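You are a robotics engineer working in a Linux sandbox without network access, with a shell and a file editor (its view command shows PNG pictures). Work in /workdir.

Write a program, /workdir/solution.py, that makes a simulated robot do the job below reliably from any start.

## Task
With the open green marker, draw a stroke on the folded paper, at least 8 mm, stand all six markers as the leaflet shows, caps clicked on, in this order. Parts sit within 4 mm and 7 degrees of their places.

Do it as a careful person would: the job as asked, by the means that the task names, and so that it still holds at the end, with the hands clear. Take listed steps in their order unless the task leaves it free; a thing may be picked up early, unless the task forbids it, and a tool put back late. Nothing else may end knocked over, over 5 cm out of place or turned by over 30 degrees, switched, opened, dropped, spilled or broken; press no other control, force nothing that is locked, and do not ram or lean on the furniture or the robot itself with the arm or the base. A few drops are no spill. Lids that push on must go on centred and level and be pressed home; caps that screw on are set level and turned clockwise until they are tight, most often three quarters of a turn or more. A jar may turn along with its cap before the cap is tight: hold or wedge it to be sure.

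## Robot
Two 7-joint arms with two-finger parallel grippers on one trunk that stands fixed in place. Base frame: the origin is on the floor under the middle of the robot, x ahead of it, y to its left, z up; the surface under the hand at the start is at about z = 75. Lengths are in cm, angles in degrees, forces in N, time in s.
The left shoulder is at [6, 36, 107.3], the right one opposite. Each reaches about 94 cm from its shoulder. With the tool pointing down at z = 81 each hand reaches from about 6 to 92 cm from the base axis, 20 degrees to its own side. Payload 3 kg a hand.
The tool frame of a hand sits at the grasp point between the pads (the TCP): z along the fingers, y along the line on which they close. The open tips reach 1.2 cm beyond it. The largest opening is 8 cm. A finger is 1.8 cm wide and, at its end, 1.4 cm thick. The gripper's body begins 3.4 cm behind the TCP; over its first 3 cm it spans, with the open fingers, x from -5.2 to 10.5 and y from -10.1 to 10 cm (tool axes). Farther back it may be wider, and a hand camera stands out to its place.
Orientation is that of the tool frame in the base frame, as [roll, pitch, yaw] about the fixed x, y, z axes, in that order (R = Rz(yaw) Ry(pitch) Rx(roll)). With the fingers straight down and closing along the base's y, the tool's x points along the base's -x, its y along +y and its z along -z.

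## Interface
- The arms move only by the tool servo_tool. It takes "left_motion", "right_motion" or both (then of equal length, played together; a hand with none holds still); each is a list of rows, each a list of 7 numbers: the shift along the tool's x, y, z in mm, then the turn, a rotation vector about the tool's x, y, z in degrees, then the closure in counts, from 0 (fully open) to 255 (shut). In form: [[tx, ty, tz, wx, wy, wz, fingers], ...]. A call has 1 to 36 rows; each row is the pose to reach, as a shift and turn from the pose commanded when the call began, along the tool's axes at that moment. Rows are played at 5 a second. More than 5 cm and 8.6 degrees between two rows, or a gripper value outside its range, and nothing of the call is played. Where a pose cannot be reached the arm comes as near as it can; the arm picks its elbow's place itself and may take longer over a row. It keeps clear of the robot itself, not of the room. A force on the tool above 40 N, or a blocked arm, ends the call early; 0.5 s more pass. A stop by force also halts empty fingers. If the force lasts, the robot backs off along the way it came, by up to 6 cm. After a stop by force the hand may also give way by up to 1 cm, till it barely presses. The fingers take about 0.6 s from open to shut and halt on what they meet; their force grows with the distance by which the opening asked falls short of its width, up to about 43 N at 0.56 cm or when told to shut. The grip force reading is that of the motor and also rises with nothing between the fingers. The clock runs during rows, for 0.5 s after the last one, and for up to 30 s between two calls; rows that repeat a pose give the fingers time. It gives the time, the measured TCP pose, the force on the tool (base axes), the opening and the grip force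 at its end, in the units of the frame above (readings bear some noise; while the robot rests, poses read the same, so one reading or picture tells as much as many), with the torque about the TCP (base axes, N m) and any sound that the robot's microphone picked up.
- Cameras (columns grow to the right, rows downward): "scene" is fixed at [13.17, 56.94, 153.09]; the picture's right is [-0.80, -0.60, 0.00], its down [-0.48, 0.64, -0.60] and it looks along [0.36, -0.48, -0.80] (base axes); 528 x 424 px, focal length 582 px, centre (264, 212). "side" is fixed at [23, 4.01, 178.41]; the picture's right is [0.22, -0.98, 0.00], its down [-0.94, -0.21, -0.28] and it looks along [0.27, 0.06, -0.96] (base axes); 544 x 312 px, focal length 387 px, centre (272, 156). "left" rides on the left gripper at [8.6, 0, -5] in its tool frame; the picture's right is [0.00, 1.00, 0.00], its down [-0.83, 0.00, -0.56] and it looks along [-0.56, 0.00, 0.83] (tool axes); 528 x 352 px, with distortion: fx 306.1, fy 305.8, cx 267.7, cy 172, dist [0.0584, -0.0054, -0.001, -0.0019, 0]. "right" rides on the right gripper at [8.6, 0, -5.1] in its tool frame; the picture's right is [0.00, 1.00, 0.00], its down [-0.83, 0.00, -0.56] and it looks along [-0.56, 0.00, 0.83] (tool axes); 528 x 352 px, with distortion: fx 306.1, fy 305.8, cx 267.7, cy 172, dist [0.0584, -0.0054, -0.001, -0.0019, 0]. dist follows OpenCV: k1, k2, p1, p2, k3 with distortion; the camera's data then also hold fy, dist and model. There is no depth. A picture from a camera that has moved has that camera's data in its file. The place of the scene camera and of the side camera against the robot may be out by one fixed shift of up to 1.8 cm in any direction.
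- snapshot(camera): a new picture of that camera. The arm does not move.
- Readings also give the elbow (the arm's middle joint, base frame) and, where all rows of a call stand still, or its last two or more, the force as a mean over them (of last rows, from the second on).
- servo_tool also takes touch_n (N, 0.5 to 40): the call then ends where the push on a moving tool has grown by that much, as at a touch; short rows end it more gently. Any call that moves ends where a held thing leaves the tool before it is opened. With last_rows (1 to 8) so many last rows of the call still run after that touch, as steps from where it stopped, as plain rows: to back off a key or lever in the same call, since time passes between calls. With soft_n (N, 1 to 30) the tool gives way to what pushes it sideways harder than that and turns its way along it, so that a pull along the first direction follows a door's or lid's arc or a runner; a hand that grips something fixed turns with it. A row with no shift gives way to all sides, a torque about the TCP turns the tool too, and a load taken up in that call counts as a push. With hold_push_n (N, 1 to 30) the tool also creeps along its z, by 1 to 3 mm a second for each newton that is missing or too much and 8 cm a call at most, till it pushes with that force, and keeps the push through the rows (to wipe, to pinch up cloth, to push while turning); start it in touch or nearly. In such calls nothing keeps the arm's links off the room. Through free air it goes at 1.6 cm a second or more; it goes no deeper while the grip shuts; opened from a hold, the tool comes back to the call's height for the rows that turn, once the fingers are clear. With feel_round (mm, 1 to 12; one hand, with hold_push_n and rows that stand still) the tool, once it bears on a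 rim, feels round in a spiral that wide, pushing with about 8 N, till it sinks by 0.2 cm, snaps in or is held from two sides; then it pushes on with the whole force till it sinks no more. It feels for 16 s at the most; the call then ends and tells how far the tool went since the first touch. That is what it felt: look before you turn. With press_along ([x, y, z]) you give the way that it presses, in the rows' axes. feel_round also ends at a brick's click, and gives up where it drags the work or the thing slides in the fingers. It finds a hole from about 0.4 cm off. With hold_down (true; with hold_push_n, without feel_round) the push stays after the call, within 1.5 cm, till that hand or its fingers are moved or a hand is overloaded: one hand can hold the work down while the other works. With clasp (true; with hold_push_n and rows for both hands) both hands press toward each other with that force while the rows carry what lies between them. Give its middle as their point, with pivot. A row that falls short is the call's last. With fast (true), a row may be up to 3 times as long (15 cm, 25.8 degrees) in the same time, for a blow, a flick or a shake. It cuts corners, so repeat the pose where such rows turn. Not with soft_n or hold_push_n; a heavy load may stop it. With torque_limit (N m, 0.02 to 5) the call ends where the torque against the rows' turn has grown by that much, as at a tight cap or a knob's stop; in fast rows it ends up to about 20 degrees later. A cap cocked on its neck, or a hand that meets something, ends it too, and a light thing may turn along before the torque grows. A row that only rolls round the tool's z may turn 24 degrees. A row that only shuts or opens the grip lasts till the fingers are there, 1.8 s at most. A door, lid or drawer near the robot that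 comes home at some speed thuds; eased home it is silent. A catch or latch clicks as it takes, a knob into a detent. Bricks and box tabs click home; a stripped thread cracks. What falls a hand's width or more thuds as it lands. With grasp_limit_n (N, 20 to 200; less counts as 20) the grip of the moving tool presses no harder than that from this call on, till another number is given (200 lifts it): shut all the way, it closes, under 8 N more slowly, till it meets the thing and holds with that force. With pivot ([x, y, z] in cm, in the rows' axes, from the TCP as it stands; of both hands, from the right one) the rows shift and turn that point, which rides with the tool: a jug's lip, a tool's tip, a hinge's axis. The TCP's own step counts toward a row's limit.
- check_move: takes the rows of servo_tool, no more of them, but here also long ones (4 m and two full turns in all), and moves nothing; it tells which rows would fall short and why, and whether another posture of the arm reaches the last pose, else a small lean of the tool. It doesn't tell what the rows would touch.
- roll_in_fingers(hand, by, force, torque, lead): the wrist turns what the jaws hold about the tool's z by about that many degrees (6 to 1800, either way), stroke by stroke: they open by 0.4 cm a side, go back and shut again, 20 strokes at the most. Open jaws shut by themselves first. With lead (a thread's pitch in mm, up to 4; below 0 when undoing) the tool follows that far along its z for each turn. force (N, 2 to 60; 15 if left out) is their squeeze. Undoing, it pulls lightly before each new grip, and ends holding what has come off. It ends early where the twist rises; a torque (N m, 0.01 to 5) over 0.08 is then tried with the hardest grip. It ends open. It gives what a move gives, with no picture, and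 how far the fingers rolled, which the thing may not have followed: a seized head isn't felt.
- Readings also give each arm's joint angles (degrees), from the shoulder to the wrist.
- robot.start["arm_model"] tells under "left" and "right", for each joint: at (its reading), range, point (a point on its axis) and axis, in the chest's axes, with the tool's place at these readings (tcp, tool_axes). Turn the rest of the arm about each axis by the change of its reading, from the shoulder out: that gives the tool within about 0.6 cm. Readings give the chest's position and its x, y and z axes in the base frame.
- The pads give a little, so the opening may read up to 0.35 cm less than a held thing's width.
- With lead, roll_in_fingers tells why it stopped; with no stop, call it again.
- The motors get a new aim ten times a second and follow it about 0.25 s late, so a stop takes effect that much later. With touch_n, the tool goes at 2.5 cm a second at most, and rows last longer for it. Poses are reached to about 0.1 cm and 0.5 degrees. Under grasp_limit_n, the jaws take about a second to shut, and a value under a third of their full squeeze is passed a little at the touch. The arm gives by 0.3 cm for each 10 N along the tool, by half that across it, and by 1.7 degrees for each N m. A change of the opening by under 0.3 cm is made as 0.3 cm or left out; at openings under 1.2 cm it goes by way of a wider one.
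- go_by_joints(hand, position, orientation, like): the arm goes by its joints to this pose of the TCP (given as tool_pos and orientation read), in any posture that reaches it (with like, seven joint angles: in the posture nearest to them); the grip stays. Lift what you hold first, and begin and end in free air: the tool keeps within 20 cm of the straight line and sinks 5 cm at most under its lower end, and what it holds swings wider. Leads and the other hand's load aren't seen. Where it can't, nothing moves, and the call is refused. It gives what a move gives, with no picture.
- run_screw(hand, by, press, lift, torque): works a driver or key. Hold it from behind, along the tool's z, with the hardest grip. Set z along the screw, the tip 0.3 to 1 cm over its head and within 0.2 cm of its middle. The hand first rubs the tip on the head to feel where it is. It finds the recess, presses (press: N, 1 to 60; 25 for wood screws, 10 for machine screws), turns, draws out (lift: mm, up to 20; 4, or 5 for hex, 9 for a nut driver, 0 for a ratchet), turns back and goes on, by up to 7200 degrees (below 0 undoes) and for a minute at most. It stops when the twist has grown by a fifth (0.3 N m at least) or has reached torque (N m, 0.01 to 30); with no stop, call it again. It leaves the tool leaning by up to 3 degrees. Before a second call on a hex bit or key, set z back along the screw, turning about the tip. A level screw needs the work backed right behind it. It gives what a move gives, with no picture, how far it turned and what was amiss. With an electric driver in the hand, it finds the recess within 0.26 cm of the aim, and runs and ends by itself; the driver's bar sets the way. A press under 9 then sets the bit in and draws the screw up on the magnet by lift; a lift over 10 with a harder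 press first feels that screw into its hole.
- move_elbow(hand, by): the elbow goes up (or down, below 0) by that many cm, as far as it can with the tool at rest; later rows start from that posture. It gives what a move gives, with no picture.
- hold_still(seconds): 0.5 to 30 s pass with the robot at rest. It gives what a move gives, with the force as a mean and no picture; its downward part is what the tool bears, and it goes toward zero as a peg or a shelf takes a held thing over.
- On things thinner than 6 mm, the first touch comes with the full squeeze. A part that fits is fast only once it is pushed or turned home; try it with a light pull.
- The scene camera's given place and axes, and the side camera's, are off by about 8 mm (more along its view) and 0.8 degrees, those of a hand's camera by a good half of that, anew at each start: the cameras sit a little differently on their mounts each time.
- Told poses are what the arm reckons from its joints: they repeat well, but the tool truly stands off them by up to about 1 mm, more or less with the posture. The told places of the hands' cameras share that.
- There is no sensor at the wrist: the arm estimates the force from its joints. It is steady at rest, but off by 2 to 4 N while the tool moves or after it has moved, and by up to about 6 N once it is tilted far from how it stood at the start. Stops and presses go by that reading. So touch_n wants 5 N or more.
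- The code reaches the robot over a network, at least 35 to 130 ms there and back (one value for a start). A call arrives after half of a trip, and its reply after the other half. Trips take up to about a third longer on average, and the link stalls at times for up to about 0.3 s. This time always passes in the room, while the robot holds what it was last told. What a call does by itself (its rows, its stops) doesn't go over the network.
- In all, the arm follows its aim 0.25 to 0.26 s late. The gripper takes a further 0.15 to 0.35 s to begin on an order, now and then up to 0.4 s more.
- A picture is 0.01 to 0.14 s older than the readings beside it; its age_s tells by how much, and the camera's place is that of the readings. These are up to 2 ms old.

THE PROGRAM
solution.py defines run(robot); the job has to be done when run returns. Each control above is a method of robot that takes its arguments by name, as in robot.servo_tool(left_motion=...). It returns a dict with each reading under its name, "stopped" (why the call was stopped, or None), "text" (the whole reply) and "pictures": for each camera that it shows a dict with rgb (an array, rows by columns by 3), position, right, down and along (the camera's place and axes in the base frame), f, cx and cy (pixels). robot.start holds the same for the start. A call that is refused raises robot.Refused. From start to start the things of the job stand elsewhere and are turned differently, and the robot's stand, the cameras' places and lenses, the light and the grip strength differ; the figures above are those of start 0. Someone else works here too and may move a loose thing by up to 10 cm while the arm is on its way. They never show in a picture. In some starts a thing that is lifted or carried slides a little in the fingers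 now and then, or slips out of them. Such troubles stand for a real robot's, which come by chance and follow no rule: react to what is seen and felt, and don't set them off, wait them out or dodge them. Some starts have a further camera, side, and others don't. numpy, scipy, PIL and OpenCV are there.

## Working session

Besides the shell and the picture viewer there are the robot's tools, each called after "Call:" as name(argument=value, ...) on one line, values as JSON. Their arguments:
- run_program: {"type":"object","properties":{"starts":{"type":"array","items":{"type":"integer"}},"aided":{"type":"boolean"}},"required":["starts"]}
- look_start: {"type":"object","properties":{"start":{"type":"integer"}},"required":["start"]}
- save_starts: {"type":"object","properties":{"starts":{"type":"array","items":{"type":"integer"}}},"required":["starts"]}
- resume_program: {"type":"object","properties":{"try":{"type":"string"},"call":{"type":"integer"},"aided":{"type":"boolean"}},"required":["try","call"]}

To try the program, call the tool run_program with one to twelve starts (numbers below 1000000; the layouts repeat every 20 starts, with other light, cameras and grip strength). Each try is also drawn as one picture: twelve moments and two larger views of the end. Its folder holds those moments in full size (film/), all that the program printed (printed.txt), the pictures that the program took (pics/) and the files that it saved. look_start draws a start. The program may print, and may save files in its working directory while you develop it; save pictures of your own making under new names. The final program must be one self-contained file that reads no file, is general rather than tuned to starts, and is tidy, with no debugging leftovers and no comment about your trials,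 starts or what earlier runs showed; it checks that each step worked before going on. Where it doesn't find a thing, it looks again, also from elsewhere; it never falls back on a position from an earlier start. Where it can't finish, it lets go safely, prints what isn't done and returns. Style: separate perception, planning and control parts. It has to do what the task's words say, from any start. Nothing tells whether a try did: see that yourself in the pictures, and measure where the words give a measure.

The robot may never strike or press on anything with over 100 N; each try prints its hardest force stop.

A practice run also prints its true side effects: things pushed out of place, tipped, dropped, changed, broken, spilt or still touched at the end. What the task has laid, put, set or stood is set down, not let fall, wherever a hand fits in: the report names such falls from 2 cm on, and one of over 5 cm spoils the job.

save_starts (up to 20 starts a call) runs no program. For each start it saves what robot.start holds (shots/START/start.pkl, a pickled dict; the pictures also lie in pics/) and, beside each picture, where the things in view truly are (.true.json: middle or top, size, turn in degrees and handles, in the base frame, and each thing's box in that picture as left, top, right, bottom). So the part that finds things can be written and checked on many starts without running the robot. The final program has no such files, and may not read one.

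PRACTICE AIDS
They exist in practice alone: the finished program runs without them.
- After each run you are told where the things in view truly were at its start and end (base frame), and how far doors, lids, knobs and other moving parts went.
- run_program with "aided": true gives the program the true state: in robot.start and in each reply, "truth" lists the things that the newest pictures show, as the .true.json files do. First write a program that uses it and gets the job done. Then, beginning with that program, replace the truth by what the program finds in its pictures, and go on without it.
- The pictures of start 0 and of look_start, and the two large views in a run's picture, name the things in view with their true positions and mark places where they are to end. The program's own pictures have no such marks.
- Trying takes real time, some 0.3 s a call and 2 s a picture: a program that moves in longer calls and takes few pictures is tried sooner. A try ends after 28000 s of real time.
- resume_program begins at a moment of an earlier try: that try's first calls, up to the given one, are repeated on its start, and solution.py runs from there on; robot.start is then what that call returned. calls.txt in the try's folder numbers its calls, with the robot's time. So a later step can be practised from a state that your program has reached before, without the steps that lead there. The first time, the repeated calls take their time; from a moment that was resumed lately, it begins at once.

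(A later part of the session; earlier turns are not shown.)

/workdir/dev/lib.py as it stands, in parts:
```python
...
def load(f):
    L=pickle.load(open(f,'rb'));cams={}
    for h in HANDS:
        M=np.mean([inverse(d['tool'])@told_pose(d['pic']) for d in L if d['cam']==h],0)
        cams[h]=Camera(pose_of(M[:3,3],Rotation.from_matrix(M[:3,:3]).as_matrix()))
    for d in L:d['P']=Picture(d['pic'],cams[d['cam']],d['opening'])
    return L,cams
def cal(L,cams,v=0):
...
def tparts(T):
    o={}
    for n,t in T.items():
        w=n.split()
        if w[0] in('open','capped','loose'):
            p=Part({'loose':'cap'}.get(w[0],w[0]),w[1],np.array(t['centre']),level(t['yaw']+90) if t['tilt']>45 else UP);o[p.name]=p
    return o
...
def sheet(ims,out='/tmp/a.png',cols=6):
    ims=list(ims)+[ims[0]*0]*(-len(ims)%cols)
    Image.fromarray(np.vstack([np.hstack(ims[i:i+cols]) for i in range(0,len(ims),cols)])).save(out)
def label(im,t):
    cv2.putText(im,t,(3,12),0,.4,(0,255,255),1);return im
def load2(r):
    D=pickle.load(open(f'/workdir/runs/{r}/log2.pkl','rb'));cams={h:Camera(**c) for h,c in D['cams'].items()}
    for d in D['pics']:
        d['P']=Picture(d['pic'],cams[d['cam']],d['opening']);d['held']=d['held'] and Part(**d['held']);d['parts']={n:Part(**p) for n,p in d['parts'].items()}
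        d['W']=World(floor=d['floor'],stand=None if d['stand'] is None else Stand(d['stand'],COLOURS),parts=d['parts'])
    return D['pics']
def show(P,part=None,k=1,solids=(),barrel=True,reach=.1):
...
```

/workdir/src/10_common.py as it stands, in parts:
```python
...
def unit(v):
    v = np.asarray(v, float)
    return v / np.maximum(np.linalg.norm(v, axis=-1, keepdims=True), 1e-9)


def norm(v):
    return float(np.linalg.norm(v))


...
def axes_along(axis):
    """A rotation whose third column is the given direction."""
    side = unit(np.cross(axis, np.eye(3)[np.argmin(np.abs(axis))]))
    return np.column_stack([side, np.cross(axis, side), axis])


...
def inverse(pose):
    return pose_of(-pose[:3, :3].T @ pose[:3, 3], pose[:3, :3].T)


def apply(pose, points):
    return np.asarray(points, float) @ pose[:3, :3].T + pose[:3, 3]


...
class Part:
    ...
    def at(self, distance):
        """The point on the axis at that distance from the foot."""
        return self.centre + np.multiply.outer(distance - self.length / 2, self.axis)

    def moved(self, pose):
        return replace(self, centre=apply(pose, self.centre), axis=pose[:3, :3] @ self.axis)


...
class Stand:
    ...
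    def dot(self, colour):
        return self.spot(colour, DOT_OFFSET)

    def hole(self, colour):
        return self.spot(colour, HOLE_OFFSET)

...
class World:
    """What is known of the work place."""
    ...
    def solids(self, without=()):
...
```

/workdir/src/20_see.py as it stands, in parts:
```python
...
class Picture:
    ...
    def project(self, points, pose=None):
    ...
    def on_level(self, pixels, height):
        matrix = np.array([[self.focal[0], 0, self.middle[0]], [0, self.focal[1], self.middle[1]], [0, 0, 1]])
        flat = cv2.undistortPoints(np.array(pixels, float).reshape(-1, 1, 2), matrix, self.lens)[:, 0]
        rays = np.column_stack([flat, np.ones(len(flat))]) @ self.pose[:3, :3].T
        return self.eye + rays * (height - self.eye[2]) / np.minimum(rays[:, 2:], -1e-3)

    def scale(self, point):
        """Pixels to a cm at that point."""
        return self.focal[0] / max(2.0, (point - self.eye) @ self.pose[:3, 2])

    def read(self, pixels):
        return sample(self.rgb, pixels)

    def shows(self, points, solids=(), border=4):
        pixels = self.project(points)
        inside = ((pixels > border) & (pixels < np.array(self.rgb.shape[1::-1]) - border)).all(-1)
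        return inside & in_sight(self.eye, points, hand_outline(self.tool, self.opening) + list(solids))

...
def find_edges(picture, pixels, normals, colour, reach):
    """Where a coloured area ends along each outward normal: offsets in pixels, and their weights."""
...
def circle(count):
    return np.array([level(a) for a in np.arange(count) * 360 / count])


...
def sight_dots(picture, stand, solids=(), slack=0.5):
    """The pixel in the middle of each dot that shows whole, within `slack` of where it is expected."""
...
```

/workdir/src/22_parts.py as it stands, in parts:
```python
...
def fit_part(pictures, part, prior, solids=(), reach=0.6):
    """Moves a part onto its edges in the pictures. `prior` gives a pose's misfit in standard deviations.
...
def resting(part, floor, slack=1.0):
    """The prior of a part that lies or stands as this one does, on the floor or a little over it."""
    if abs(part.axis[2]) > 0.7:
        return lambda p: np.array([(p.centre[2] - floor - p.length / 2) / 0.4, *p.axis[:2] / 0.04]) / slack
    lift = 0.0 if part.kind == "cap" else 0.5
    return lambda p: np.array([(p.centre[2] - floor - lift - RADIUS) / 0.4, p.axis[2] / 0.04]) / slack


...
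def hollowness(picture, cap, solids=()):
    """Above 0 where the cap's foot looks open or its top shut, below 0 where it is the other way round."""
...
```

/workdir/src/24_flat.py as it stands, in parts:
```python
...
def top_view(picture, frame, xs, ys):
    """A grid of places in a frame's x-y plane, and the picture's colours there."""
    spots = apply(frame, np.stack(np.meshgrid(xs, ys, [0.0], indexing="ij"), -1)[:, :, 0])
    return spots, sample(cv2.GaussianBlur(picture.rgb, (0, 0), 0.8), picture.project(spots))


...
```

```bash
cd /workdir && cat runs/008_start1/printed.txt; grep -n "pen\|stroke" runs/007_start1/debug.txt | cut -c1-200; cut -c1-200 runs/008_start1/debug.txt | sed -n '150,400p' | grep -v " on \[" ; python3 - <<'E'
exec(open('dev/lib.py').read())
L=load2('008_start0')
ims=[]
for k in (82,83,84):
    d=L[k];print(k,d['name'],d['cam'])
    ims.append(show(d['P'],L[82]['parts']['black marker'],1))
L1=load2('007_start1');ims.append(show(L1[27]['P']))
sheet(ims,'/tmp/a.png',2)
E
```

```text
Once more, as there is no room to grip the black cap
11:  75   99.3 p23 > take <green marker [42.45 12.01 77.49] [1.0, 0.002, 0.003]> left G(<green marker [-0.6  -0.    0.05] [0.996, 0.0, -0.087]> open 3.3 cost 0.1)
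19:  96  131.8 p26 pen [43.12 -8.87 76.35] [-0.5 -1.5  0. ]
20:  97  133.1 p26 pen [43.12 -8.87 76.35] [-0.6 -1.6  0. ]
21:  98  134.3 p26 pen [43.12 -8.86 76.23] [-1.1 -0.7  1.7]
22:  99  137.5 p26 pen [40.96 -8.86 76.22] [ 1.1 -0.2  1.5]
25: 103  143.1 p27     stroke_length 0.00
26: 103  143.1 p27 stroke 0.00
 328  508.0 p71 hold green cap [ 0.14 -0.02  0.6 ] lean 8.2 side -0.1 foot [-1.54 -0.02  0.84] w 1.54 err [ 0.01  0.05 -0.  ] tilt 86.9/90 yaw 86/86.0
 328  508.0 p71 > bring right
 334  519.7 p72     fit_held 0.75
 334  519.7 p72 side <green cap [ 0.07 -0.01  0.69] [0.996, 0.0, -0.093]>
 336  521.1 p73     fit_held 0.88
 336  521.1 p73 hold green cap [ 0.09 -0.03  0.59] lean 5.3 side 0.0 foot [-1.6  -0.03  0.75] w 1.54 err [-0.06  0.09  0.07] tilt 3.2/3 yaw -6/-82.0
 336  521.1 p73     hollowness 0.19
 336  521.1 p73 hollow 0.19
 336  521.1 p73     fit_standing 1.00
 336  521.1 p73 standing <green marker [ 58.46 -11.2   84.13] [-0.008, 0.004, 1.0]> [-0.13  0.05 10.78] 1.00
 342  529.4 p74     fit_held 0.84
 342  529.4 p74 hold green cap [ 0.1  -0.03  0.58] lean 5.9 side 0.0 foot [-1.59 -0.03  0.76] w 1.54 err [-0.04 -0.01  0.1 ] tilt 0.7/0 yaw 168/-82.0
 363  561.5 p74   .. servo_tool None heard: snap
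 367  565.4 p75     fit_held 0.74
 367  565.4 p75 hold green cap [ 0.24 -0.02  0.56] lean 10.5 side 0.1 foot [-1.43 -0.02  0.87] w 1.54 err [-0.07  0.05  0.18] tilt 6.1/1 yaw 178/-82.0
 373  574.6 p76 > put_cap black
 373  574.6 p76 > find black cap
 381  586.6 p78     fit_loose 0.84
 390  603.0 p80     hollowness 0.00
 390  603.0 p80     hollowness 2.00
 390  603.0 p80     hollowness 1.00
 390  603.0 p80 inspect <black cap [ 48.6  -26.96  77.67] [0.02, 0.019, 1.0]> -> <black cap [ 47.94 -27.17  76.77] [0.98, 0.2, 0.0]> err [ 0.04 -0.07  0.07] tilt 90.0/90 yaw 12/12.0
 390  603.0 p80 > take <black cap [ 47.94 -27.17  76.77] [0.98, 0.2, 0.0]> right G(<black cap [-0.41  0.    0.72] [0.0, 1.0, -0.0]> open 5.1 cost 2.9)
 395  613.6 p81 pre black cap [-0.11 -0.   -0.01] 0.48
 401  622.9 p81 gripped <black cap [-0.41  0.    0.67] [0.0, 1.0, -0.0]> 3.33
 404  626.1 p82 hold black cap [-0.41  0.    0.67] lean 0.0 side 57.3 foot [-0.41 -1.7   0.67] w 3.33 err [-0.06 -0.08  0.03] tilt 89.8/89 yaw 12/7.0
 404  626.1 p82 > lay_down right
 412  644.4 p82 > find black cap
 419  656.5 p84     fit_loose 0.63
 419  656.5 p84     hollowness 0.00
 419  656.5 p84 inspect <black cap [ 65.24 -11.01  76.88] [1.0, -0.008, 0.01]> -> <black cap [ 66.59 -10.56  76.76] [0.996, 0.084, -0.0]> err [18.49 12.44  0.06] tilt 90.0/90 yaw 5/135.0
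 419  656.5 p84 SETBACK put_cap there is no room to grip the black cap
 419  656.5 p84 > recover
 421  660.5 p84 > put_cap black
 421  660.5 p84 > find black cap
 428  668.8 p86     fit_loose 0.22
 428  668.8 p86 inspect <black cap [66.64 -1.32 76.78] [0.986, 0.168, -0.006]> -> None None
 433  676.7 p87     fit_loose 0.57
 442  695.0 p89     hollowness 0.00
 442  695.0 p89     hollowness 1.40
 442  695.0 p89     hollowness -2.00
 442  695.0 p89 inspect <black cap [ 48.5  -22.72  76.67] [-0.786, 0.618, 0.002]> -> <black cap [ 48.07 -23.04  76.77] [0.689, -0.724, -0.0]> err [-0.03 -0.04  0.07] tilt 90.0/90 yaw -46/135.0
 442  695.0 p89 > take <black cap [ 48.07 -23.04  76.77] [0.689, -0.724, -0.0]> right G(<black cap [ 0.45 -0.    0.79] [0.978, -0.0, 0.208]> open 3.3 cost 3.1)
 447  704.1 p90 pre black cap [ 0.03 -0.   -0.01] 0.92
 450  709.6 p90 gripped <black cap [ 0.43 -0.    0.78] [0.978, -0.0, 0.208]> 1.54
 453  712.8 p91     fit_held 0.90
 453  712.8 p91 hold black cap [ 0.45 -0.01  0.78] lean -11.5 side -0.2 foot [-1.22 -0.01  0.44] w 1.54 err [-0.02 -0.01  0.02] tilt 89.6/90 yaw -46/134.0
 453  712.8 p91 > bring right
 458  721.6 p92     fit_held 0.91
 458  721.6 p92 side <black cap [ 0.56 -0.01  0.91] [0.982, -0.0, 0.186]>
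 460  723.1 p93     fit_held 0.79
 460  723.1 p93 hold black cap [ 0.5  -0.02  0.77] lean -10.7 side -0.2 foot [-1.17 -0.01  0.45] w 1.54 err [-0.03  0.    0.05] tilt 0.3/1 yaw -130/249.0
 460  723.1 p93     hollowness -0.12
 460  723.1 p93 hollow -0.12
 460  723.1 p93     fit_standing 0.90
 460  723.1 p93 standing <black marker [58.38  2.27 84.12] [-0.013, 0.001, 1.0]> [-0.19  0.   10.78] 0.90
 464  728.7 p94     fit_held 0.89
 464  728.7 p94 hold black cap [ 0.5  -0.02  0.77] lean -11.0 side -0.2 foot [-1.17 -0.02  0.44] w 1.54 err [-0.09  0.02  0.02] tilt 0.7/0 yaw -163/249.0
 486  762.1 p94   .. servo_tool None heard: snap
 489  764.7 p95     fit_held 0.89
 489  764.7 p95 hold black cap [ 0.47 -0.02  0.78] lean -13.1 side -0.1 foot [-1.19 -0.02  0.39] w 1.54 err [-0.04  0.03 -0.02] tilt 0.8/1 yaw -30/249.0
 496  775.5 p96 end real 933.97
82 le_as_main/_run_code/attempt/put_cap/bring/measure_hold/view left
83 main/_run_code/attempt/put_cap/bring/measure_hold/check_hold right
84 _module_as_main/_run_code/attempt/put_cap/line_up/check_hold right
```

View /tmp/a.png

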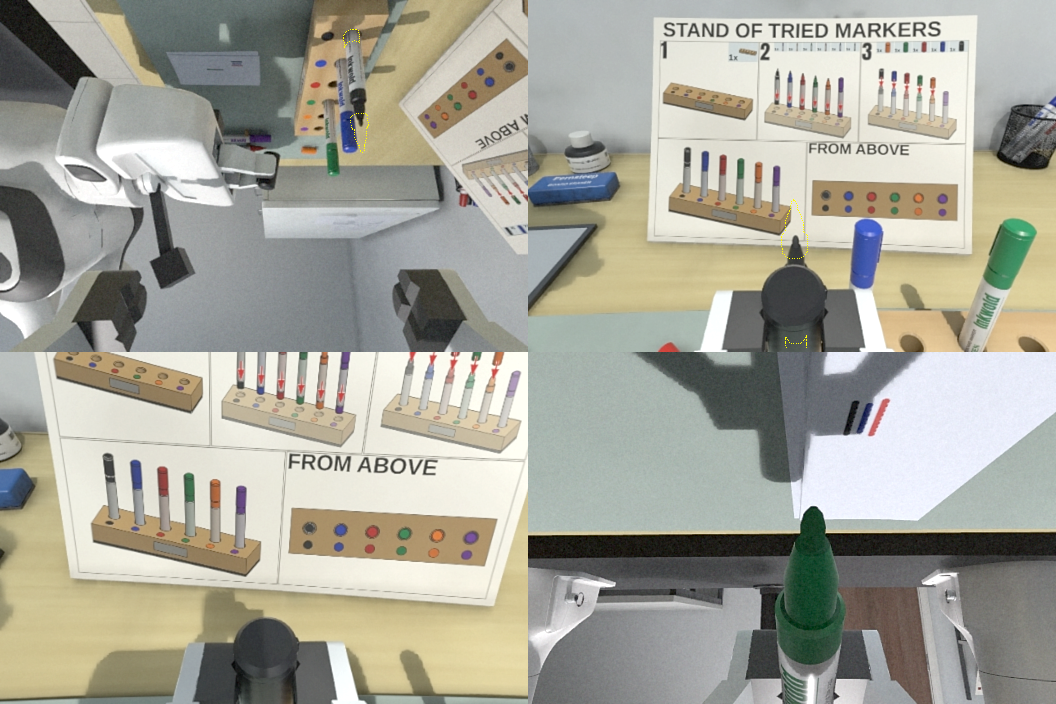

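```bash
cd /workdir && grep -n " in \[" runs/008_start0/debug.txt | cut -c1-110; python3 - <<'E'
exec(open('dev/lib.py').read())
L=load2('008_start1')
ims=[]
for k in (83,84,87,88,89,93):
    d=L[k];print(k,d['name'],d['cam'])
    ims.append(label(show(d['P']),str(k)))
sheet(ims,'/tmp/a.png',2)
E
```

```text
42: 126  180.9 p30 in [-0.04 -0.05 -0.21] [ 3.4 -1.4 -0.5] stopped in row 13 (left hand): the force on the too
63: 171  249.4 p40 in [-0.04 -0.03 -0.33] [ 2.2 -0.9 -4. ] stopped in row 15 (left hand): the force on the too
85: 220  326.1 p51 in [-0.06  0.03 -0.19] [-1.4  2.1  3. ] stopped in row 16 (right hand): the force on the to
83 e_as_main/_run_code/attempt/put_cap/fetch/find/overview/view right
84 le_as_main/_run_code/attempt/put_cap/fetch/find/inspect/view right
87 le_as_main/_run_code/attempt/put_cap/fetch/find/inspect/view right
88 _run_code/attempt/put_cap/fetch/find/inspect/orient_cap/view right
89 _run_code/attempt/put_cap/fetch/find/inspect/orient_cap/view right
93 main/_run_code/attempt/put_cap/bring/measure_hold/check_hold right
```

View /tmp/a.png

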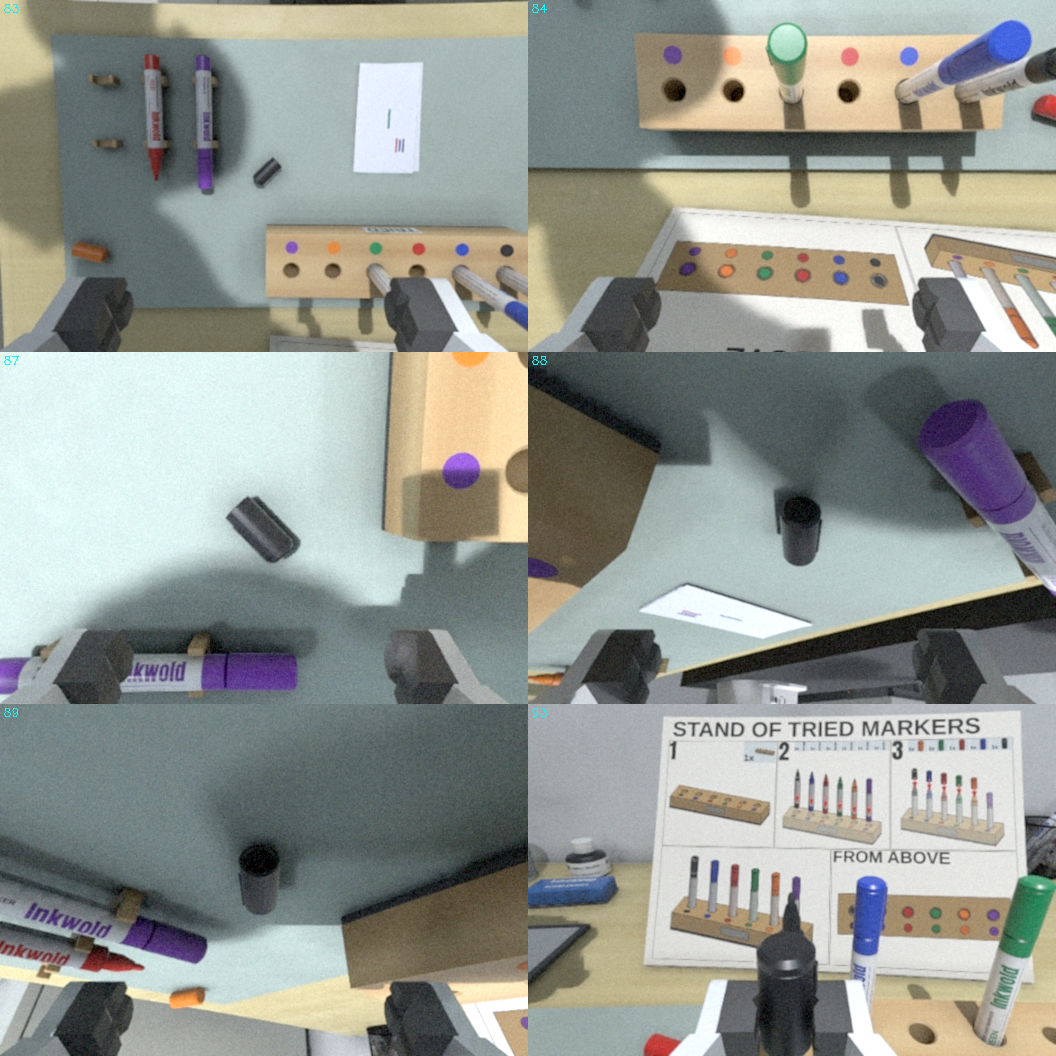

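```bash
cd /workdir && python3 - <<'E'
exec(open('dev/lib.py').read())
for r in ('008_start0','008_start1','007_start0','007_start1'):
    L=load2(r);print(r)
    T=L[-1]['truth'];print(T['marker stand'])
    for n,t in T.items():
        if 'marker' in n and t['centre'][2]>82:print('  ',n,np.array(t['centre'])-T['marker stand']['centre'],t['tilt'])
    for k,d in enumerate(L):
        if d['name'].endswith('stand_marker/check_hold'):
            h=d['held'].moved(d['tool']);t=[t for n,t in d['truth'].items() if n.endswith(h.name)][0]
            print('   at stop',k,h.name,np.array(t['centre'])-T['marker stand']['centre'],t['tilt'],t['yaw'],'est',h.centre-T['marker stand']['centre'],h.axis.round(3))
L=load2('008_start1');d=L[84];P=d['P'];st=d['W'].stand
xs=np.arange(-3.6,3.6,.02);ys=np.arange(-14,-4,.02)
sp,rgb=top_view(P,st.pose,xs,ys);im=np.ascontiguousarray(rgb.clip(0,255).astype('uint8'))
for c in('purple','orange'):
    for p,r in((st.hole(c),.8),(st.hole(c),1.0),(st.dot(c),.7)):
        q=apply(inverse(st.pose),p);cv2.circle(im,(int((q[1]+14)/.02),int((q[0]+3.6)/.02)),int(r/.02),(0,255,255),1)
ims=[im]
for k in (6,15):
    d2=L[k];sp,rgb=top_view(d2['P'],st.pose,xs,ys+9);im=np.ascontiguousarray(rgb.clip(0,255).astype('uint8'))
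    for c in('green','red'):
      for p,r in((st.hole(c),.8),(st.hole(c),1.0),(st.dot(c),.7)):
        q=apply(inverse(st.pose),p);cv2.circle(im,(int((q[1]+5)/.02),int((q[0]+3.6)/.02)),int(r/.02),(0,255,255),1)
    ims.append(im)
sheet(ims,'/tmp/a.png',3)
E
```

```text
008_start0
{'name': 'marker stand', 'centre': [58.0, 1.0, 78.0], 'size': [28.0, 7.0, 4.2], 'yaw': -90.0, 'tilt': 0, 'foot_top_z': [75.9, 80.1], 'n': 445}
   open green marker [ 0.7 -2.2  6. ] 0
   open black marker [ 0.6 11.3  6. ] 0
   open blue marker [0.7 6.7 6. ] 0
   marker stand leaflet [26.1  9.4 10.3] 0
   marker cap [ 40.3 -37.9   8.9] 29
   at stop 31 green marker [ 0.6 -2.3  8.8] 1 -90.0 est [ 0.57 -2.27  8.76] [-0.    0.01  1.  ]
   at stop 41 black marker [ 0.6 11.2  8.7] 1 -90.0 est [ 0.53 11.22  8.67] [-0.  0.  1.]
   at stop 52 blue marker [0.6 6.8 8.7] 0 -90.0 est [0.54 6.77 8.82] [ 0.01 -0.    1.  ]
008_start1
{'name': 'marker stand', 'centre': [58.0, -9.0, 78.0], 'size': [28.0, 7.0, 4.2], 'yaw': -90.0, 'tilt': 0, 'foot_top_z': [75.9, 80.1], 'n': 496}
   open green marker [ 0.7 -2.2  6. ] 0
   open black marker [ 0.7 11.3  6. ] 0
   open blue marker [0.7 6.7 6. ] 0
   marker stand leaflet [21.6  6.9 10.3] 0
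   at stop 31 green marker [ 0.7 -2.2  8.7] 0 -90.0 est [ 0.69 -2.24  8.77] [0.01 0.01 1.  ]
   at stop 41 black marker [ 0.7 11.3  6. ] 0 -90.0 est [ 0.68 11.27  5.98] [ 0.01 -0.    1.  ]
   at stop 52 blue marker [0.6 6.7 6. ] 0 -90.0 est [0.52 6.71 5.97] [ 0. -0.  1.]
007_start0
{'name': 'marker stand', 'centre': [58.0, 1.0, 78.0], 'size': [28.0, 7.0, 4.2], 'yaw': -90.0, 'tilt': 0, 'foot_top_z': [75.9, 80.1], 'n': 118}
   open green marker [-13.4  -2.2  11.4] 2
   marker stand leaflet [26.1  9.4 10.3] 0
007_start1
{'name': 'marker stand', 'centre': [58.0, -9.0, 78.0], 'size': [28.0, 7.0, 4.2], 'yaw': -90.0, 'tilt': 0, 'foot_top_z': [75.9, 80.1], 'n': 111}
   open green marker [-13.3  -2.3  11.4] 1
   marker stand leaflet [21.6  6.9 10.3] 0
```

View /tmp/a.png

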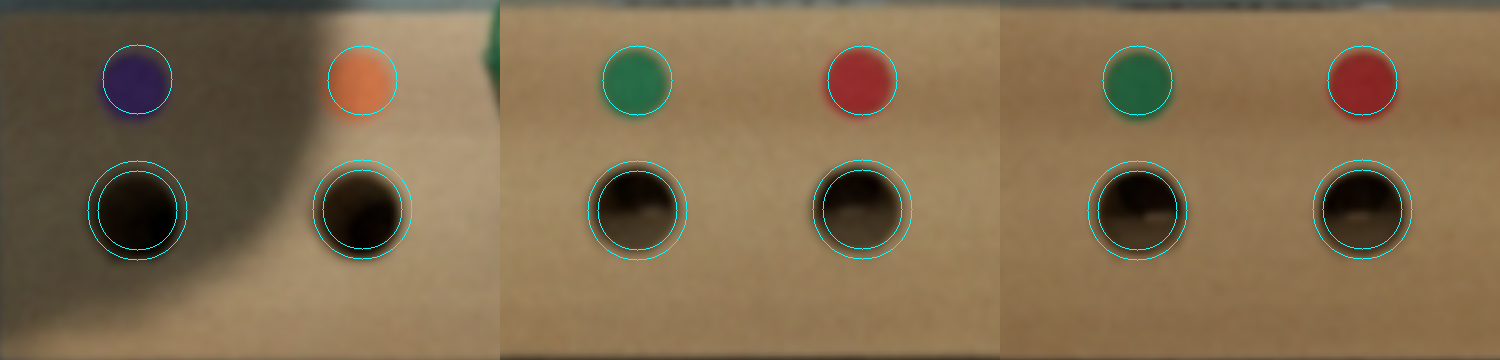

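```bash
cd /workdir && cat dev/t4.py dev/t2.py; python3 - <<'E'
exec(open('dev/lib.py').read())
for r in ('008_start0','008_start1'):
    L=load2(r);st=L[20]['W'].stand;out=[]
    for k in range(2,20):
        P=L[k]['P'];dots=sight_dots(P,st);ring=circle(32);res=[]
        for c in dots:
            spot=st.hole(c);design=np.column_stack([ring[:,:2],np.ones(32)])
            for reach in(.3,.15,.1):
                px=P.project(spot+.92*ring);ow=(P.project(spot+.93*ring)-px)/.01
                o,w=find_edges(P,px,unit(ow),'black',1.5+reach*P.scale(spot));o=o/np.linalg.norm(ow,axis=1)
                ch=np.linalg.lstsq(design*w[:,None],o*w,rcond=None)[0];spot=spot+[ch[0],ch[1],0]
            if (w>0).mean()>.9:res.append([*(spot-P.on_level(dots[c],spot[2])[0])[:2],.92+ch[2]])
        if res:out.append(np.mean(res,0))
    print(np.mean(out,0).round(3).tolist(),np.std(out,0))
E
```

```text
from lib import *
ims=[];acc=[]
def cost(P,q,so):
    q,_=fit_part([P],q,lambda p,q=q:np.r_[(p.centre-q.centre)/.3,(p.axis-q.axis)/.03],so,.15)
    t=edge_equations(P,q,so,.12,False);o=t[:,6]/P.scale(q.centre)
    return np.mean(np.where(t[:,7]>0,np.minimum(np.abs(o),.08),.08)) if len(t) else 0
for f in sorted(glob.glob('runs/00[45]*/log.pkl')):
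    L,cams=load(f);S=cal(L,cams);T=tparts(L[-1]['truth'])
    for n,p in T.items():
        if p.kind!='cap':continue
        ds=[d for d in L if d['name'].endswith(n)];Ps=[d['P'] for d in ds]
        W=World(stand=S[ds[0]['cam']],parts=T);so=W.solids([n]);fl=W.stand.floor
        g=p.moved(jog(p,np.array([.3,-.2,.2,0,0,6])))
        q,s=fit_part(Ps,g,resting(g,fl),so)
        r=replace(q,axis=-q.axis);r,s2=fit_part(Ps,r,resting(g,fl),so)
        DBG.clear();h=sum(hollowness(P,q,so) for P in Ps)
        if h<0:q,r,s,s2=r,q,s2,s
        print(f[9:16],n,len(ds),q.centre-p.centre,'%.2f'%(q.centre[2]-fl),'%.1f'%min(angle_between(q.axis,p.axis),angle_between(-q.axis,p.axis)),'%.2f %.2f'%(s,s2),'h %.1f'%abs(h),*DBG,np.array([100*(cost(P,r,so)-cost(P,q,so)) for P in Ps]))
        if 'black' in n or 'orange' in n:ims+=[label(overlay(d['P'],q,so,220),f[9:16]) for d in ds]
        for P in Ps:
            pts=outline(P,q,so)[0];t=edge_equations(P,q,so,.12,False);acc+=[(round(float((x-q.foot)@q.axis),2),o/P.scale(q.centre)) for x,o,w in zip(pts,t[:,6],t[:,7]) if w]
acc=np.array(acc)
for a,b in((0,.015),(.05,.6),(.6,2),(2,3.2),(3.24,3.26),(3.38,3.4)):m=(acc[:,0]>=a)&(acc[:,0]<=b);print(a,b,m.sum(),np.percentile(acc[m,1],[25,50,75])*10)
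sheet(ims,cols=8)
from lib import *
ims=[]
for f in sorted(glob.glob('runs/00[45]*/log.pkl')):
    L,cams=load(f);S=cal(L,cams);T=tparts(L[-1]['truth']);print(f)
    for d in L:
        if d['name']!='side':continue
        W=World(stand=S[d['cam']]);c=W.stand.pose[:3,3];W.leaflet=Solid(pose_of(c+[9,10,-5],turn([0,1,0],22))@pose_of([10,0,14]),np.array([10,27,16.]))
        for n,p in sorted(T.items(),key=lambda x:x[1].kind=='cap'):
            t0=time.time();r=spot_parts(d['P'],p.kind,p.colour,W.stand.floor,W.solids());vis=d['P'].shows(p.centre,W.solids())
            ok=[x for x in r if norm(x[0].centre-p.centre)<1.5];bad=[x for x in r if norm(x[0].centre-p.centre)>=1.5]
            if vis or bad:
                print('  ',d['cam'],n,bool(vis),[(round(float(s),2),(q.centre-p.centre).round(1).tolist(),round(min(angle_between(q.axis,p.axis),180-angle_between(q.axis,p.axis) if p.kind=='cap' else 999))) for q,s in ok[:2]],'BAD',[round(float(s),2) for q,s in bad[:2]],'%.1fs'%(time.time()-t0))
            for q,s in bad[:1]:
                if s>.5:ims.append(label(overlay(d['P'],q),n+' %.2f'%s))
            if ok and p.kind!='cap':W.parts[n]=ok[0][0]
if ims:sheet(ims[:24])
[2.517, -0.001, 0.844] [0.06 0.04 0.01]
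[2.527, 0.003, 0.848] [0.05 0.04 0.02]
```

```bash
cd /workdir && cat > dev/t7.py <<'E'
exec(open('/workdir/dev/lib.py').read())
def prof(P,cap):
    facing = unit(P.eye - cap.centre) @ cap.axis
    end = cap.top if facing > 0 else cap.foot
    ring = circle(24) @ axes_along(cap.axis).T
    return facing,P.read(P.project(end+np.multiply.outer(np.arange(.1,.8,.1),ring))).mean(-1)
ims=[];items=[]
for f in sorted(glob.glob('runs/00[45]*/log.pkl')):
    L,cams=load(f);S=cal(L,cams);T=tparts(L[-1]['truth']);n='black cap';p=T[n]
    ds=[d for d in L if d['name'].endswith(n)];Ps=[d['P'] for d in ds]
    W=World(stand=S[ds[0]['cam']],parts=T);so=W.solids([n]);fl=W.stand.floor
    q,s=fit_part(Ps,p,resting(p,fl),so)
    if sum(hollowness(P,q,so) for P in Ps)<0:q,s=fit_part(Ps,replace(q,axis=-q.axis),resting(p,fl),so)
    items+=[(f[9:16],P,q) for P in Ps]
for r,ks,j in(('008_start1',(79,80),81),('008_start1',(88,89),90)):
    L=load2(r);items+=[(r[4:],L[k]['P'],L[j]['parts']['black cap']) for k in ks]
for n,P,q in items:
    fa,v=prof(P,q)
    if abs(fa)<.5:continue
    print(n,'OPEN' if fa<0 else 'shut','%.2f'%fa,np.median(v,1).round(0),'%.2f'%hollowness(P,q))
    c=P.project(q.centre);k=130/4.5/P.scale(q.centre)*1.5
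    im=cv2.warpAffine(P.rgb,np.array([[k,0,97-k*c[0]],[0,k,97-k*c[1]]]),(195,195),flags=cv2.INTER_CUBIC)
    ims.append(label(np.ascontiguousarray((im*2.5).clip(0,255).astype('uint8')),n+(' OPEN' if fa<0 else ' shut')))
sheet(ims,cols=7)
E
python3 dev/t7.py
```

```text
start11 shut 0.80 [3. 5. 4. 4. 4. 5. 9.] -0.96
start11 OPEN -0.70 [0. 0. 0. 1. 1. 3. 5.] 2.00
start14 OPEN -0.87 [0. 0. 0. 0. 1. 4. 6.] 2.00
start14 shut 0.87 [13. 13. 13. 14. 13. 14. 14.] 0.94
start16 shut 0.83 [5. 5. 5. 5. 5. 5. 9.] -0.61
start16 OPEN -0.82 [35. 34. 34. 28.  7.  5. 12.] -1.00
start18 shut 0.86 [16. 16. 17. 16. 15. 16. 20.] 0.87
start18 OPEN -0.86 [47. 50. 49. 48. 48. 48. 49.] -1.00
start5/ shut 0.84 [ 7.  7.  7.  7.  7.  6. 13.] -0.88
start5/ OPEN -0.84 [37. 37. 37. 37. 37. 37. 37.] -1.00
start9/ shut 0.85 [ 9.  9.  9.  8.  9.  9. 21.] -1.21
start9/ OPEN -0.85 [38. 38. 37. 38. 37. 37. 37.] -1.00
start1 OPEN -0.87 [1. 0. 1. 1. 1. 4. 9.] 2.00
start1 shut 0.87 [19. 20. 21. 21. 20. 20. 20.] 1.00
start1 shut 0.84 [3. 4. 4. 3. 3. 5. 9.] -1.62
start1 OPEN -0.84 [0. 2. 1. 1. 1. 2. 3.] 1.93
```

View /tmp/a.png

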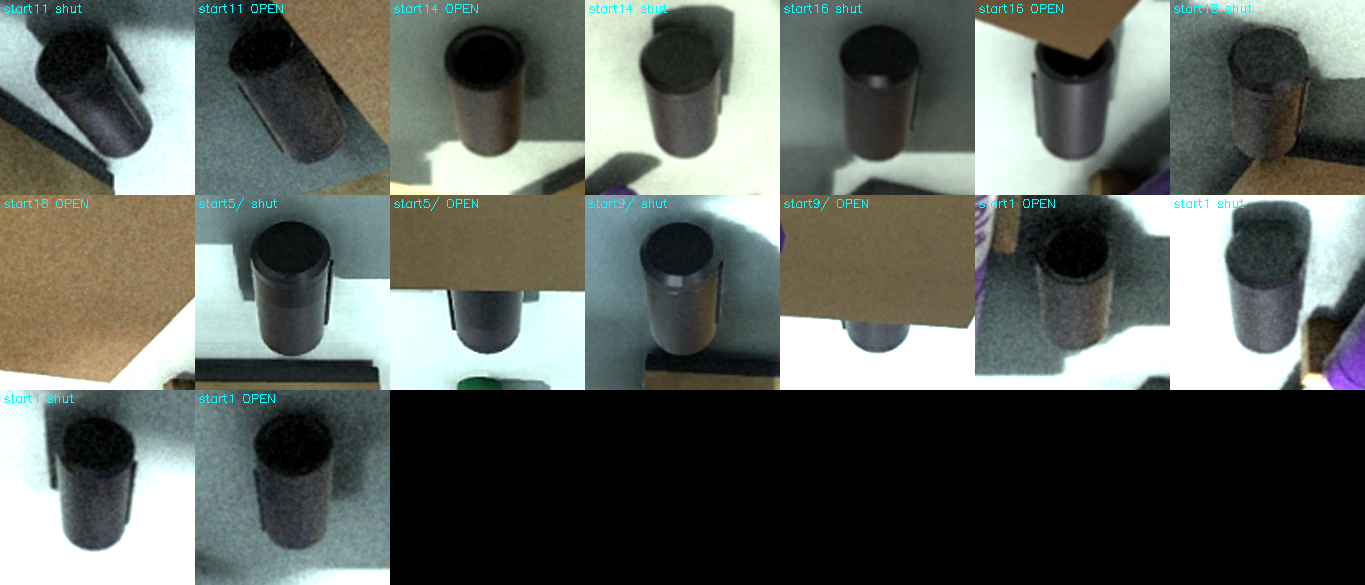

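```bash
cd /workdir && cat > dev/t7.py <<'E'
exec(open('/workdir/dev/lib.py').read())
def feats(P,cap,so):
    facing = unit(P.eye - cap.centre) @ cap.axis
    end = cap.top if facing > 0 else cap.foot
    ring = circle(24) @ axes_along(cap.axis).T
    if abs(facing)<.5 or P.shows(end+.7*ring,so).mean()<.9:return None
    def lv(radii):return np.percentile(uniform_filter1d(P.read(P.project(end+np.multiply.outer(radii,ring))).mean((0,2)),7,mode='wrap'),[0,50])+1
    inner=lv((0.1, 0.18, 0.26, 0.34, 0.42))
    front=ring[ring@unit(P.eye-cap.centre)>.2]
    side=np.median(P.read(P.project(cap.at(np.arange(.6,2.9,.4))[:,None]+.8*front)).mean(-1))+1
    return facing,[np.log(lv(r)/inner).mean() for r in((.64,.68,.72),(.6,.63),(.58,.61),(.62,.65))]+list(np.log(side/inner))
items=[]
for f in sorted(glob.glob('runs/00[45]*/log.pkl')):
    L,cams=load(f);S=cal(L,cams);T=tparts(L[-1]['truth'])
    for n,p in T.items():
        if p.kind!='cap':continue
        ds=[d for d in L if d['name'].endswith(n)];Ps=[d['P'] for d in ds]
        W=World(stand=S[ds[0]['cam']],parts=T);so=W.solids([n]);fl=W.stand.floor
        q,s=fit_part(Ps,p,resting(p,fl),so)
        if sum(hollowness(P,q,so) for P in Ps)<0:q,s=fit_part(Ps,replace(q,axis=-q.axis),resting(p,fl),so)
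        r=fit_part(Ps,replace(q,axis=-q.axis),resting(p,fl),so)[0];r=replace(r,axis=-r.axis)
        items+=[(f[9:16],P,q,r,so) for P in Ps]
for r,ks,j in(('008_start1',(79,80),81),('008_start1',(88,89),90)):
    L=load2(r);q=L[j]['parts']['black cap'];w=fit_part([L[k]['P'] for k in (ks[0]-1,)+ks],replace(q,axis=-q.axis),resting(q,75.9))[0];items+=[(r[4:],L[k]['P'],q,replace(w,axis=-w.axis),[]) for k in ks]
for r in('008_start0','008_start1'):
    L=load2(r)
    for k,d in enumerate(L):
        if d['name'].endswith('measure_hold/check_hold') and d['held'].kind=='cap':q=L[k+1]['held'].moved(d['P'].tool);items.append(('held',d['P'],q,q,[]))
rows=[]
for n,P,q,r,so in items:
    a,b=feats(P,q,so),feats(P,r,so)
    if a and b:rows.append('%s %-7s %-8s %s  %s'%('OPEN' if a[0]<0 else 'shut',q.colour,n,' '.join('%5.2f'%v for v in a[1]),' '.join('%5.2f'%v for v in b[1][:4])))
print('\n'.join(sorted(rows)))
E
python3 dev/t7.py
```

```text
Traceback (most recent call last):
  File "/workdir/dev/t7.py", line 31, in <module>
    a,b=feats(P,q,so),feats(P,r,so)
        ~~~~~^^^^^^^^
  File "/workdir/dev/t7.py", line 10, in feats
    side=np.median(P.read(P.project(cap.at(np.arange(.6,2.9,.4))[:,None]+.8*front)).mean(-1))+1
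                   ~~~~~~^^^^^^^^^^^^^^^^^^^^^^^^^^^^^^^^^^^^^^^^^^^^^^^^^^^^^^^^^^
  File "/workdir/src/20_see.py", line 98, in read
    return sample(self.rgb, pixels)
  File "/workdir/src/20_see.py", line 22, in sample
    found = cv2.remap(image, flat, None, cv2.INTER_LINEAR, borderMode=cv2.BORDER_REPLICATE)
cv2.error: OpenCV(4.12.0) /io/opencv/modules/imgproc/src/imgwarp.cpp:1703: error: (-215:Assertion failed) !_map1.empty() in function 'remap'
```

```bash
cd /workdir && sed -i 's/front=ring\[ring@unit(P.eye-cap.centre)>.2\]/front=ring[np.argsort(ring@unit(P.eye-cap.centre))[-7:]]/' dev/t7.py && python3 dev/t7.py
```

```text
OPEN black   start1    0.64  0.32  0.13  0.48  2.54  2.42   0.55  0.26  0.28  0.26
OPEN black   start1    1.37  0.96  0.65  1.17  2.95  2.82   1.47  0.92  0.71  1.13
OPEN black   start11   1.11  0.76  0.66  0.95  2.61  2.36   0.80  0.39  0.39  0.41
OPEN black   start14   1.44  0.97  0.82  1.13  3.23  3.09   1.08  0.79  0.80  0.74
OPEN blue    start11   1.23  0.94  0.77  1.11  2.60  2.20   1.15  0.82  0.69  0.93
OPEN blue    start14   0.86  0.49  0.43  0.57  1.93  1.74   0.63  0.42  0.40  0.41
OPEN blue    start16   1.21  0.87  0.73  1.01  1.87  1.78   0.52  0.42  0.43  0.37
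OPEN blue    start18   0.86  0.45  0.41  0.52  1.94  1.70   0.37  0.18  0.22  0.18
OPEN blue    start9/   0.96  0.46  0.36  0.61  2.48  2.26   0.55  0.39  0.35  0.39
OPEN green   start11   1.08  0.62  0.46  0.82  2.70  2.31   0.84  0.50  0.48  0.56
OPEN green   start14   1.75  1.31  1.07  1.48  3.35  3.05   1.28  0.63  0.57  0.77
OPEN green   start16   1.81  1.39  1.13  1.59  3.25  2.86   1.55  0.93  0.72  1.16
OPEN green   start18   1.66  1.36  1.10  1.53  2.70  1.73   0.75  0.11  0.11  0.20
OPEN green   start9/   1.54  0.98  0.70  1.23  2.55  2.13   0.67  0.36  0.36  0.36
OPEN orange  start11   1.13  0.91  0.74  1.05  2.30  2.06   1.05  0.62  0.50  0.76
OPEN orange  start16   1.30  0.97  0.79  1.12  2.19  1.88   1.14  0.76  0.60  0.92
OPEN orange  start18   0.76  0.30  0.14  0.48  1.57  1.21   0.84  0.48  0.28  0.64
OPEN orange  start5/   1.44  1.03  0.75  1.26  2.80  2.41   1.49  1.34  1.11  1.45
OPEN orange  start9/   1.46  0.94  0.72  1.17  2.83  2.47   1.45  0.98  0.76  1.21
OPEN red     start11   1.21  0.97  0.80  1.13  2.54  2.33   0.82  0.56  0.60  0.58
OPEN red     start14   1.35  1.24  1.14  1.30  2.67  2.33   1.04  0.62  0.62  0.64
OPEN red     start16   0.91  0.71  0.64  0.79  2.48  2.17   0.87  0.61  0.51  0.72
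OPEN red     start18   0.83  0.48  0.37  0.63  2.63  2.40   0.85  0.53  0.40  0.65
OPEN red     start5/   1.16  0.65  0.55  0.78  2.57  2.28   0.42  0.26  0.23  0.31
OPEN red     start9/   0.89  0.48  0.37  0.64  2.27  1.85   0.40  0.24  0.25  0.21
shut black   held      0.06 -0.01 -0.00  0.01  0.40  0.39   0.06 -0.01 -0.00  0.01
shut black   held      0.25  0.03  0.00  0.09 -0.58 -0.59   0.25  0.03  0.00  0.09
shut black   start1    0.58  0.26  0.20  0.33  2.06  1.90   0.51  0.22  0.14  0.31
shut black   start1   -0.13 -0.12 -0.11 -0.14  0.76  0.68  -0.12 -0.16 -0.16 -0.15
shut black   start11   0.43  0.06 -0.04  0.19  1.66  1.52   0.10  0.05  0.03  0.05
shut black   start14   0.01 -0.02 -0.02 -0.01  0.92  0.87   0.04  0.02  0.01  0.04
shut black   start16   0.35  0.00 -0.03  0.09  1.18  1.16   0.04 -0.02 -0.01 -0.02
shut black   start18   0.03 -0.03 -0.03 -0.01  0.36  0.31  -0.11 -0.02 -0.00 -0.06
shut black   start5/   0.41 -0.17 -0.17 -0.13  1.24  1.18   0.16 -0.16 -0.17 -0.16
shut black   start9/   0.49 -0.01 -0.05  0.10  1.05  0.99   0.21 -0.05 -0.07  0.01
shut blue    held     -0.14 -0.15 -0.14 -0.15 -0.16 -0.45  -0.14 -0.15 -0.14 -0.15
shut blue    held     -0.44 -0.38 -0.37 -0.39 -0.51 -0.57  -0.44 -0.38 -0.37 -0.39
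shut blue    start11  -0.06 -0.06 -0.05 -0.08  1.01  0.97  -0.03 -0.03 -0.03 -0.03
shut blue    start14  -0.02 -0.05 -0.06 -0.05  1.12  1.07  -0.03 -0.04 -0.04 -0.04
shut blue    start16   0.02 -0.04 -0.04 -0.02  1.20  1.16  -0.02 -0.07 -0.09 -0.06
shut blue    start18  -0.02 -0.03 -0.03 -0.04  0.75  0.73   0.02  0.04  0.03  0.04
shut blue    start5/  -0.01 -0.03 -0.02 -0.03 -0.41 -0.42  -0.19 -0.17 -0.16 -0.19
shut blue    start5/  -0.06 -0.06 -0.06 -0.05 -1.01 -1.02  -0.39 -0.30 -0.24 -0.34
shut blue    start5/  -0.13 -0.02 -0.02 -0.04  0.06  0.05  -0.10 -0.02 -0.01 -0.03
shut blue    start9/  -0.14 -0.16 -0.17 -0.16  0.13 -0.02  -0.15 -0.14 -0.14 -0.14
shut green   held      0.18  0.19  0.17  0.20  0.48  0.32   0.18  0.19  0.17  0.20
shut green   start11   0.24  0.04  0.02  0.06  0.87  0.76   0.12  0.02  0.00  0.06
shut green   start14   0.07 -0.04 -0.04 -0.02  0.65  0.63  -0.01 -0.03 -0.04 -0.03
shut green   start16   0.16  0.01 -0.01  0.05  0.76  0.70   0.04 -0.00 -0.02  0.01
shut green   start18   0.10 -0.10 -0.12 -0.07  1.07  1.05   0.03 -0.07 -0.07 -0.04
shut green   start5/   0.00  0.02  0.01  0.03 -0.90 -0.91  -0.36 -0.36 -0.35 -0.36
shut green   start5/   0.04  0.02  0.01  0.02 -0.61 -0.63  -0.08 -0.08 -0.07 -0.08
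shut green   start5/  -0.10 -0.00 -0.01 -0.00  0.26  0.25  -0.06 -0.01 -0.01 -0.01
shut green   start9/   0.23 -0.01 -0.04  0.04  1.05  1.01   0.06  0.01 -0.01  0.04
shut orange  start11   0.03  0.03  0.01  0.03  1.34  1.28   0.02 -0.05 -0.04 -0.04
shut orange  start14  -0.08 -0.05 -0.04 -0.06  1.01  0.97   0.00 -0.00 -0.01  0.00
shut orange  start16   0.04 -0.03 -0.04 -0.00  0.53  0.52   0.03 -0.03 -0.04 -0.01
shut orange  start18  -0.02 -0.06 -0.06 -0.05  0.86  0.82  -0.00 -0.04 -0.04 -0.03
shut orange  start9/   0.04 -0.04 -0.05 -0.02  0.90  0.85   0.04 -0.03 -0.04 -0.01
shut red     start11   0.14 -0.02 -0.02 -0.01  1.32  1.28   0.11  0.07  0.04  0.09
shut red     start16   0.30  0.05  0.01  0.12  1.54  1.49   0.23  0.04  0.01  0.08
shut red     start18   0.07  0.00 -0.01  0.02  0.97  0.94   0.06 -0.00 -0.03  0.03
shut red     start5/   0.23  0.01 -0.02  0.06  0.65  0.62   0.15  0.12  0.11  0.13
shut red     start9/   0.14 -0.03 -0.04  0.00  0.31  0.24  -0.00  0.02  0.02  0.01
```

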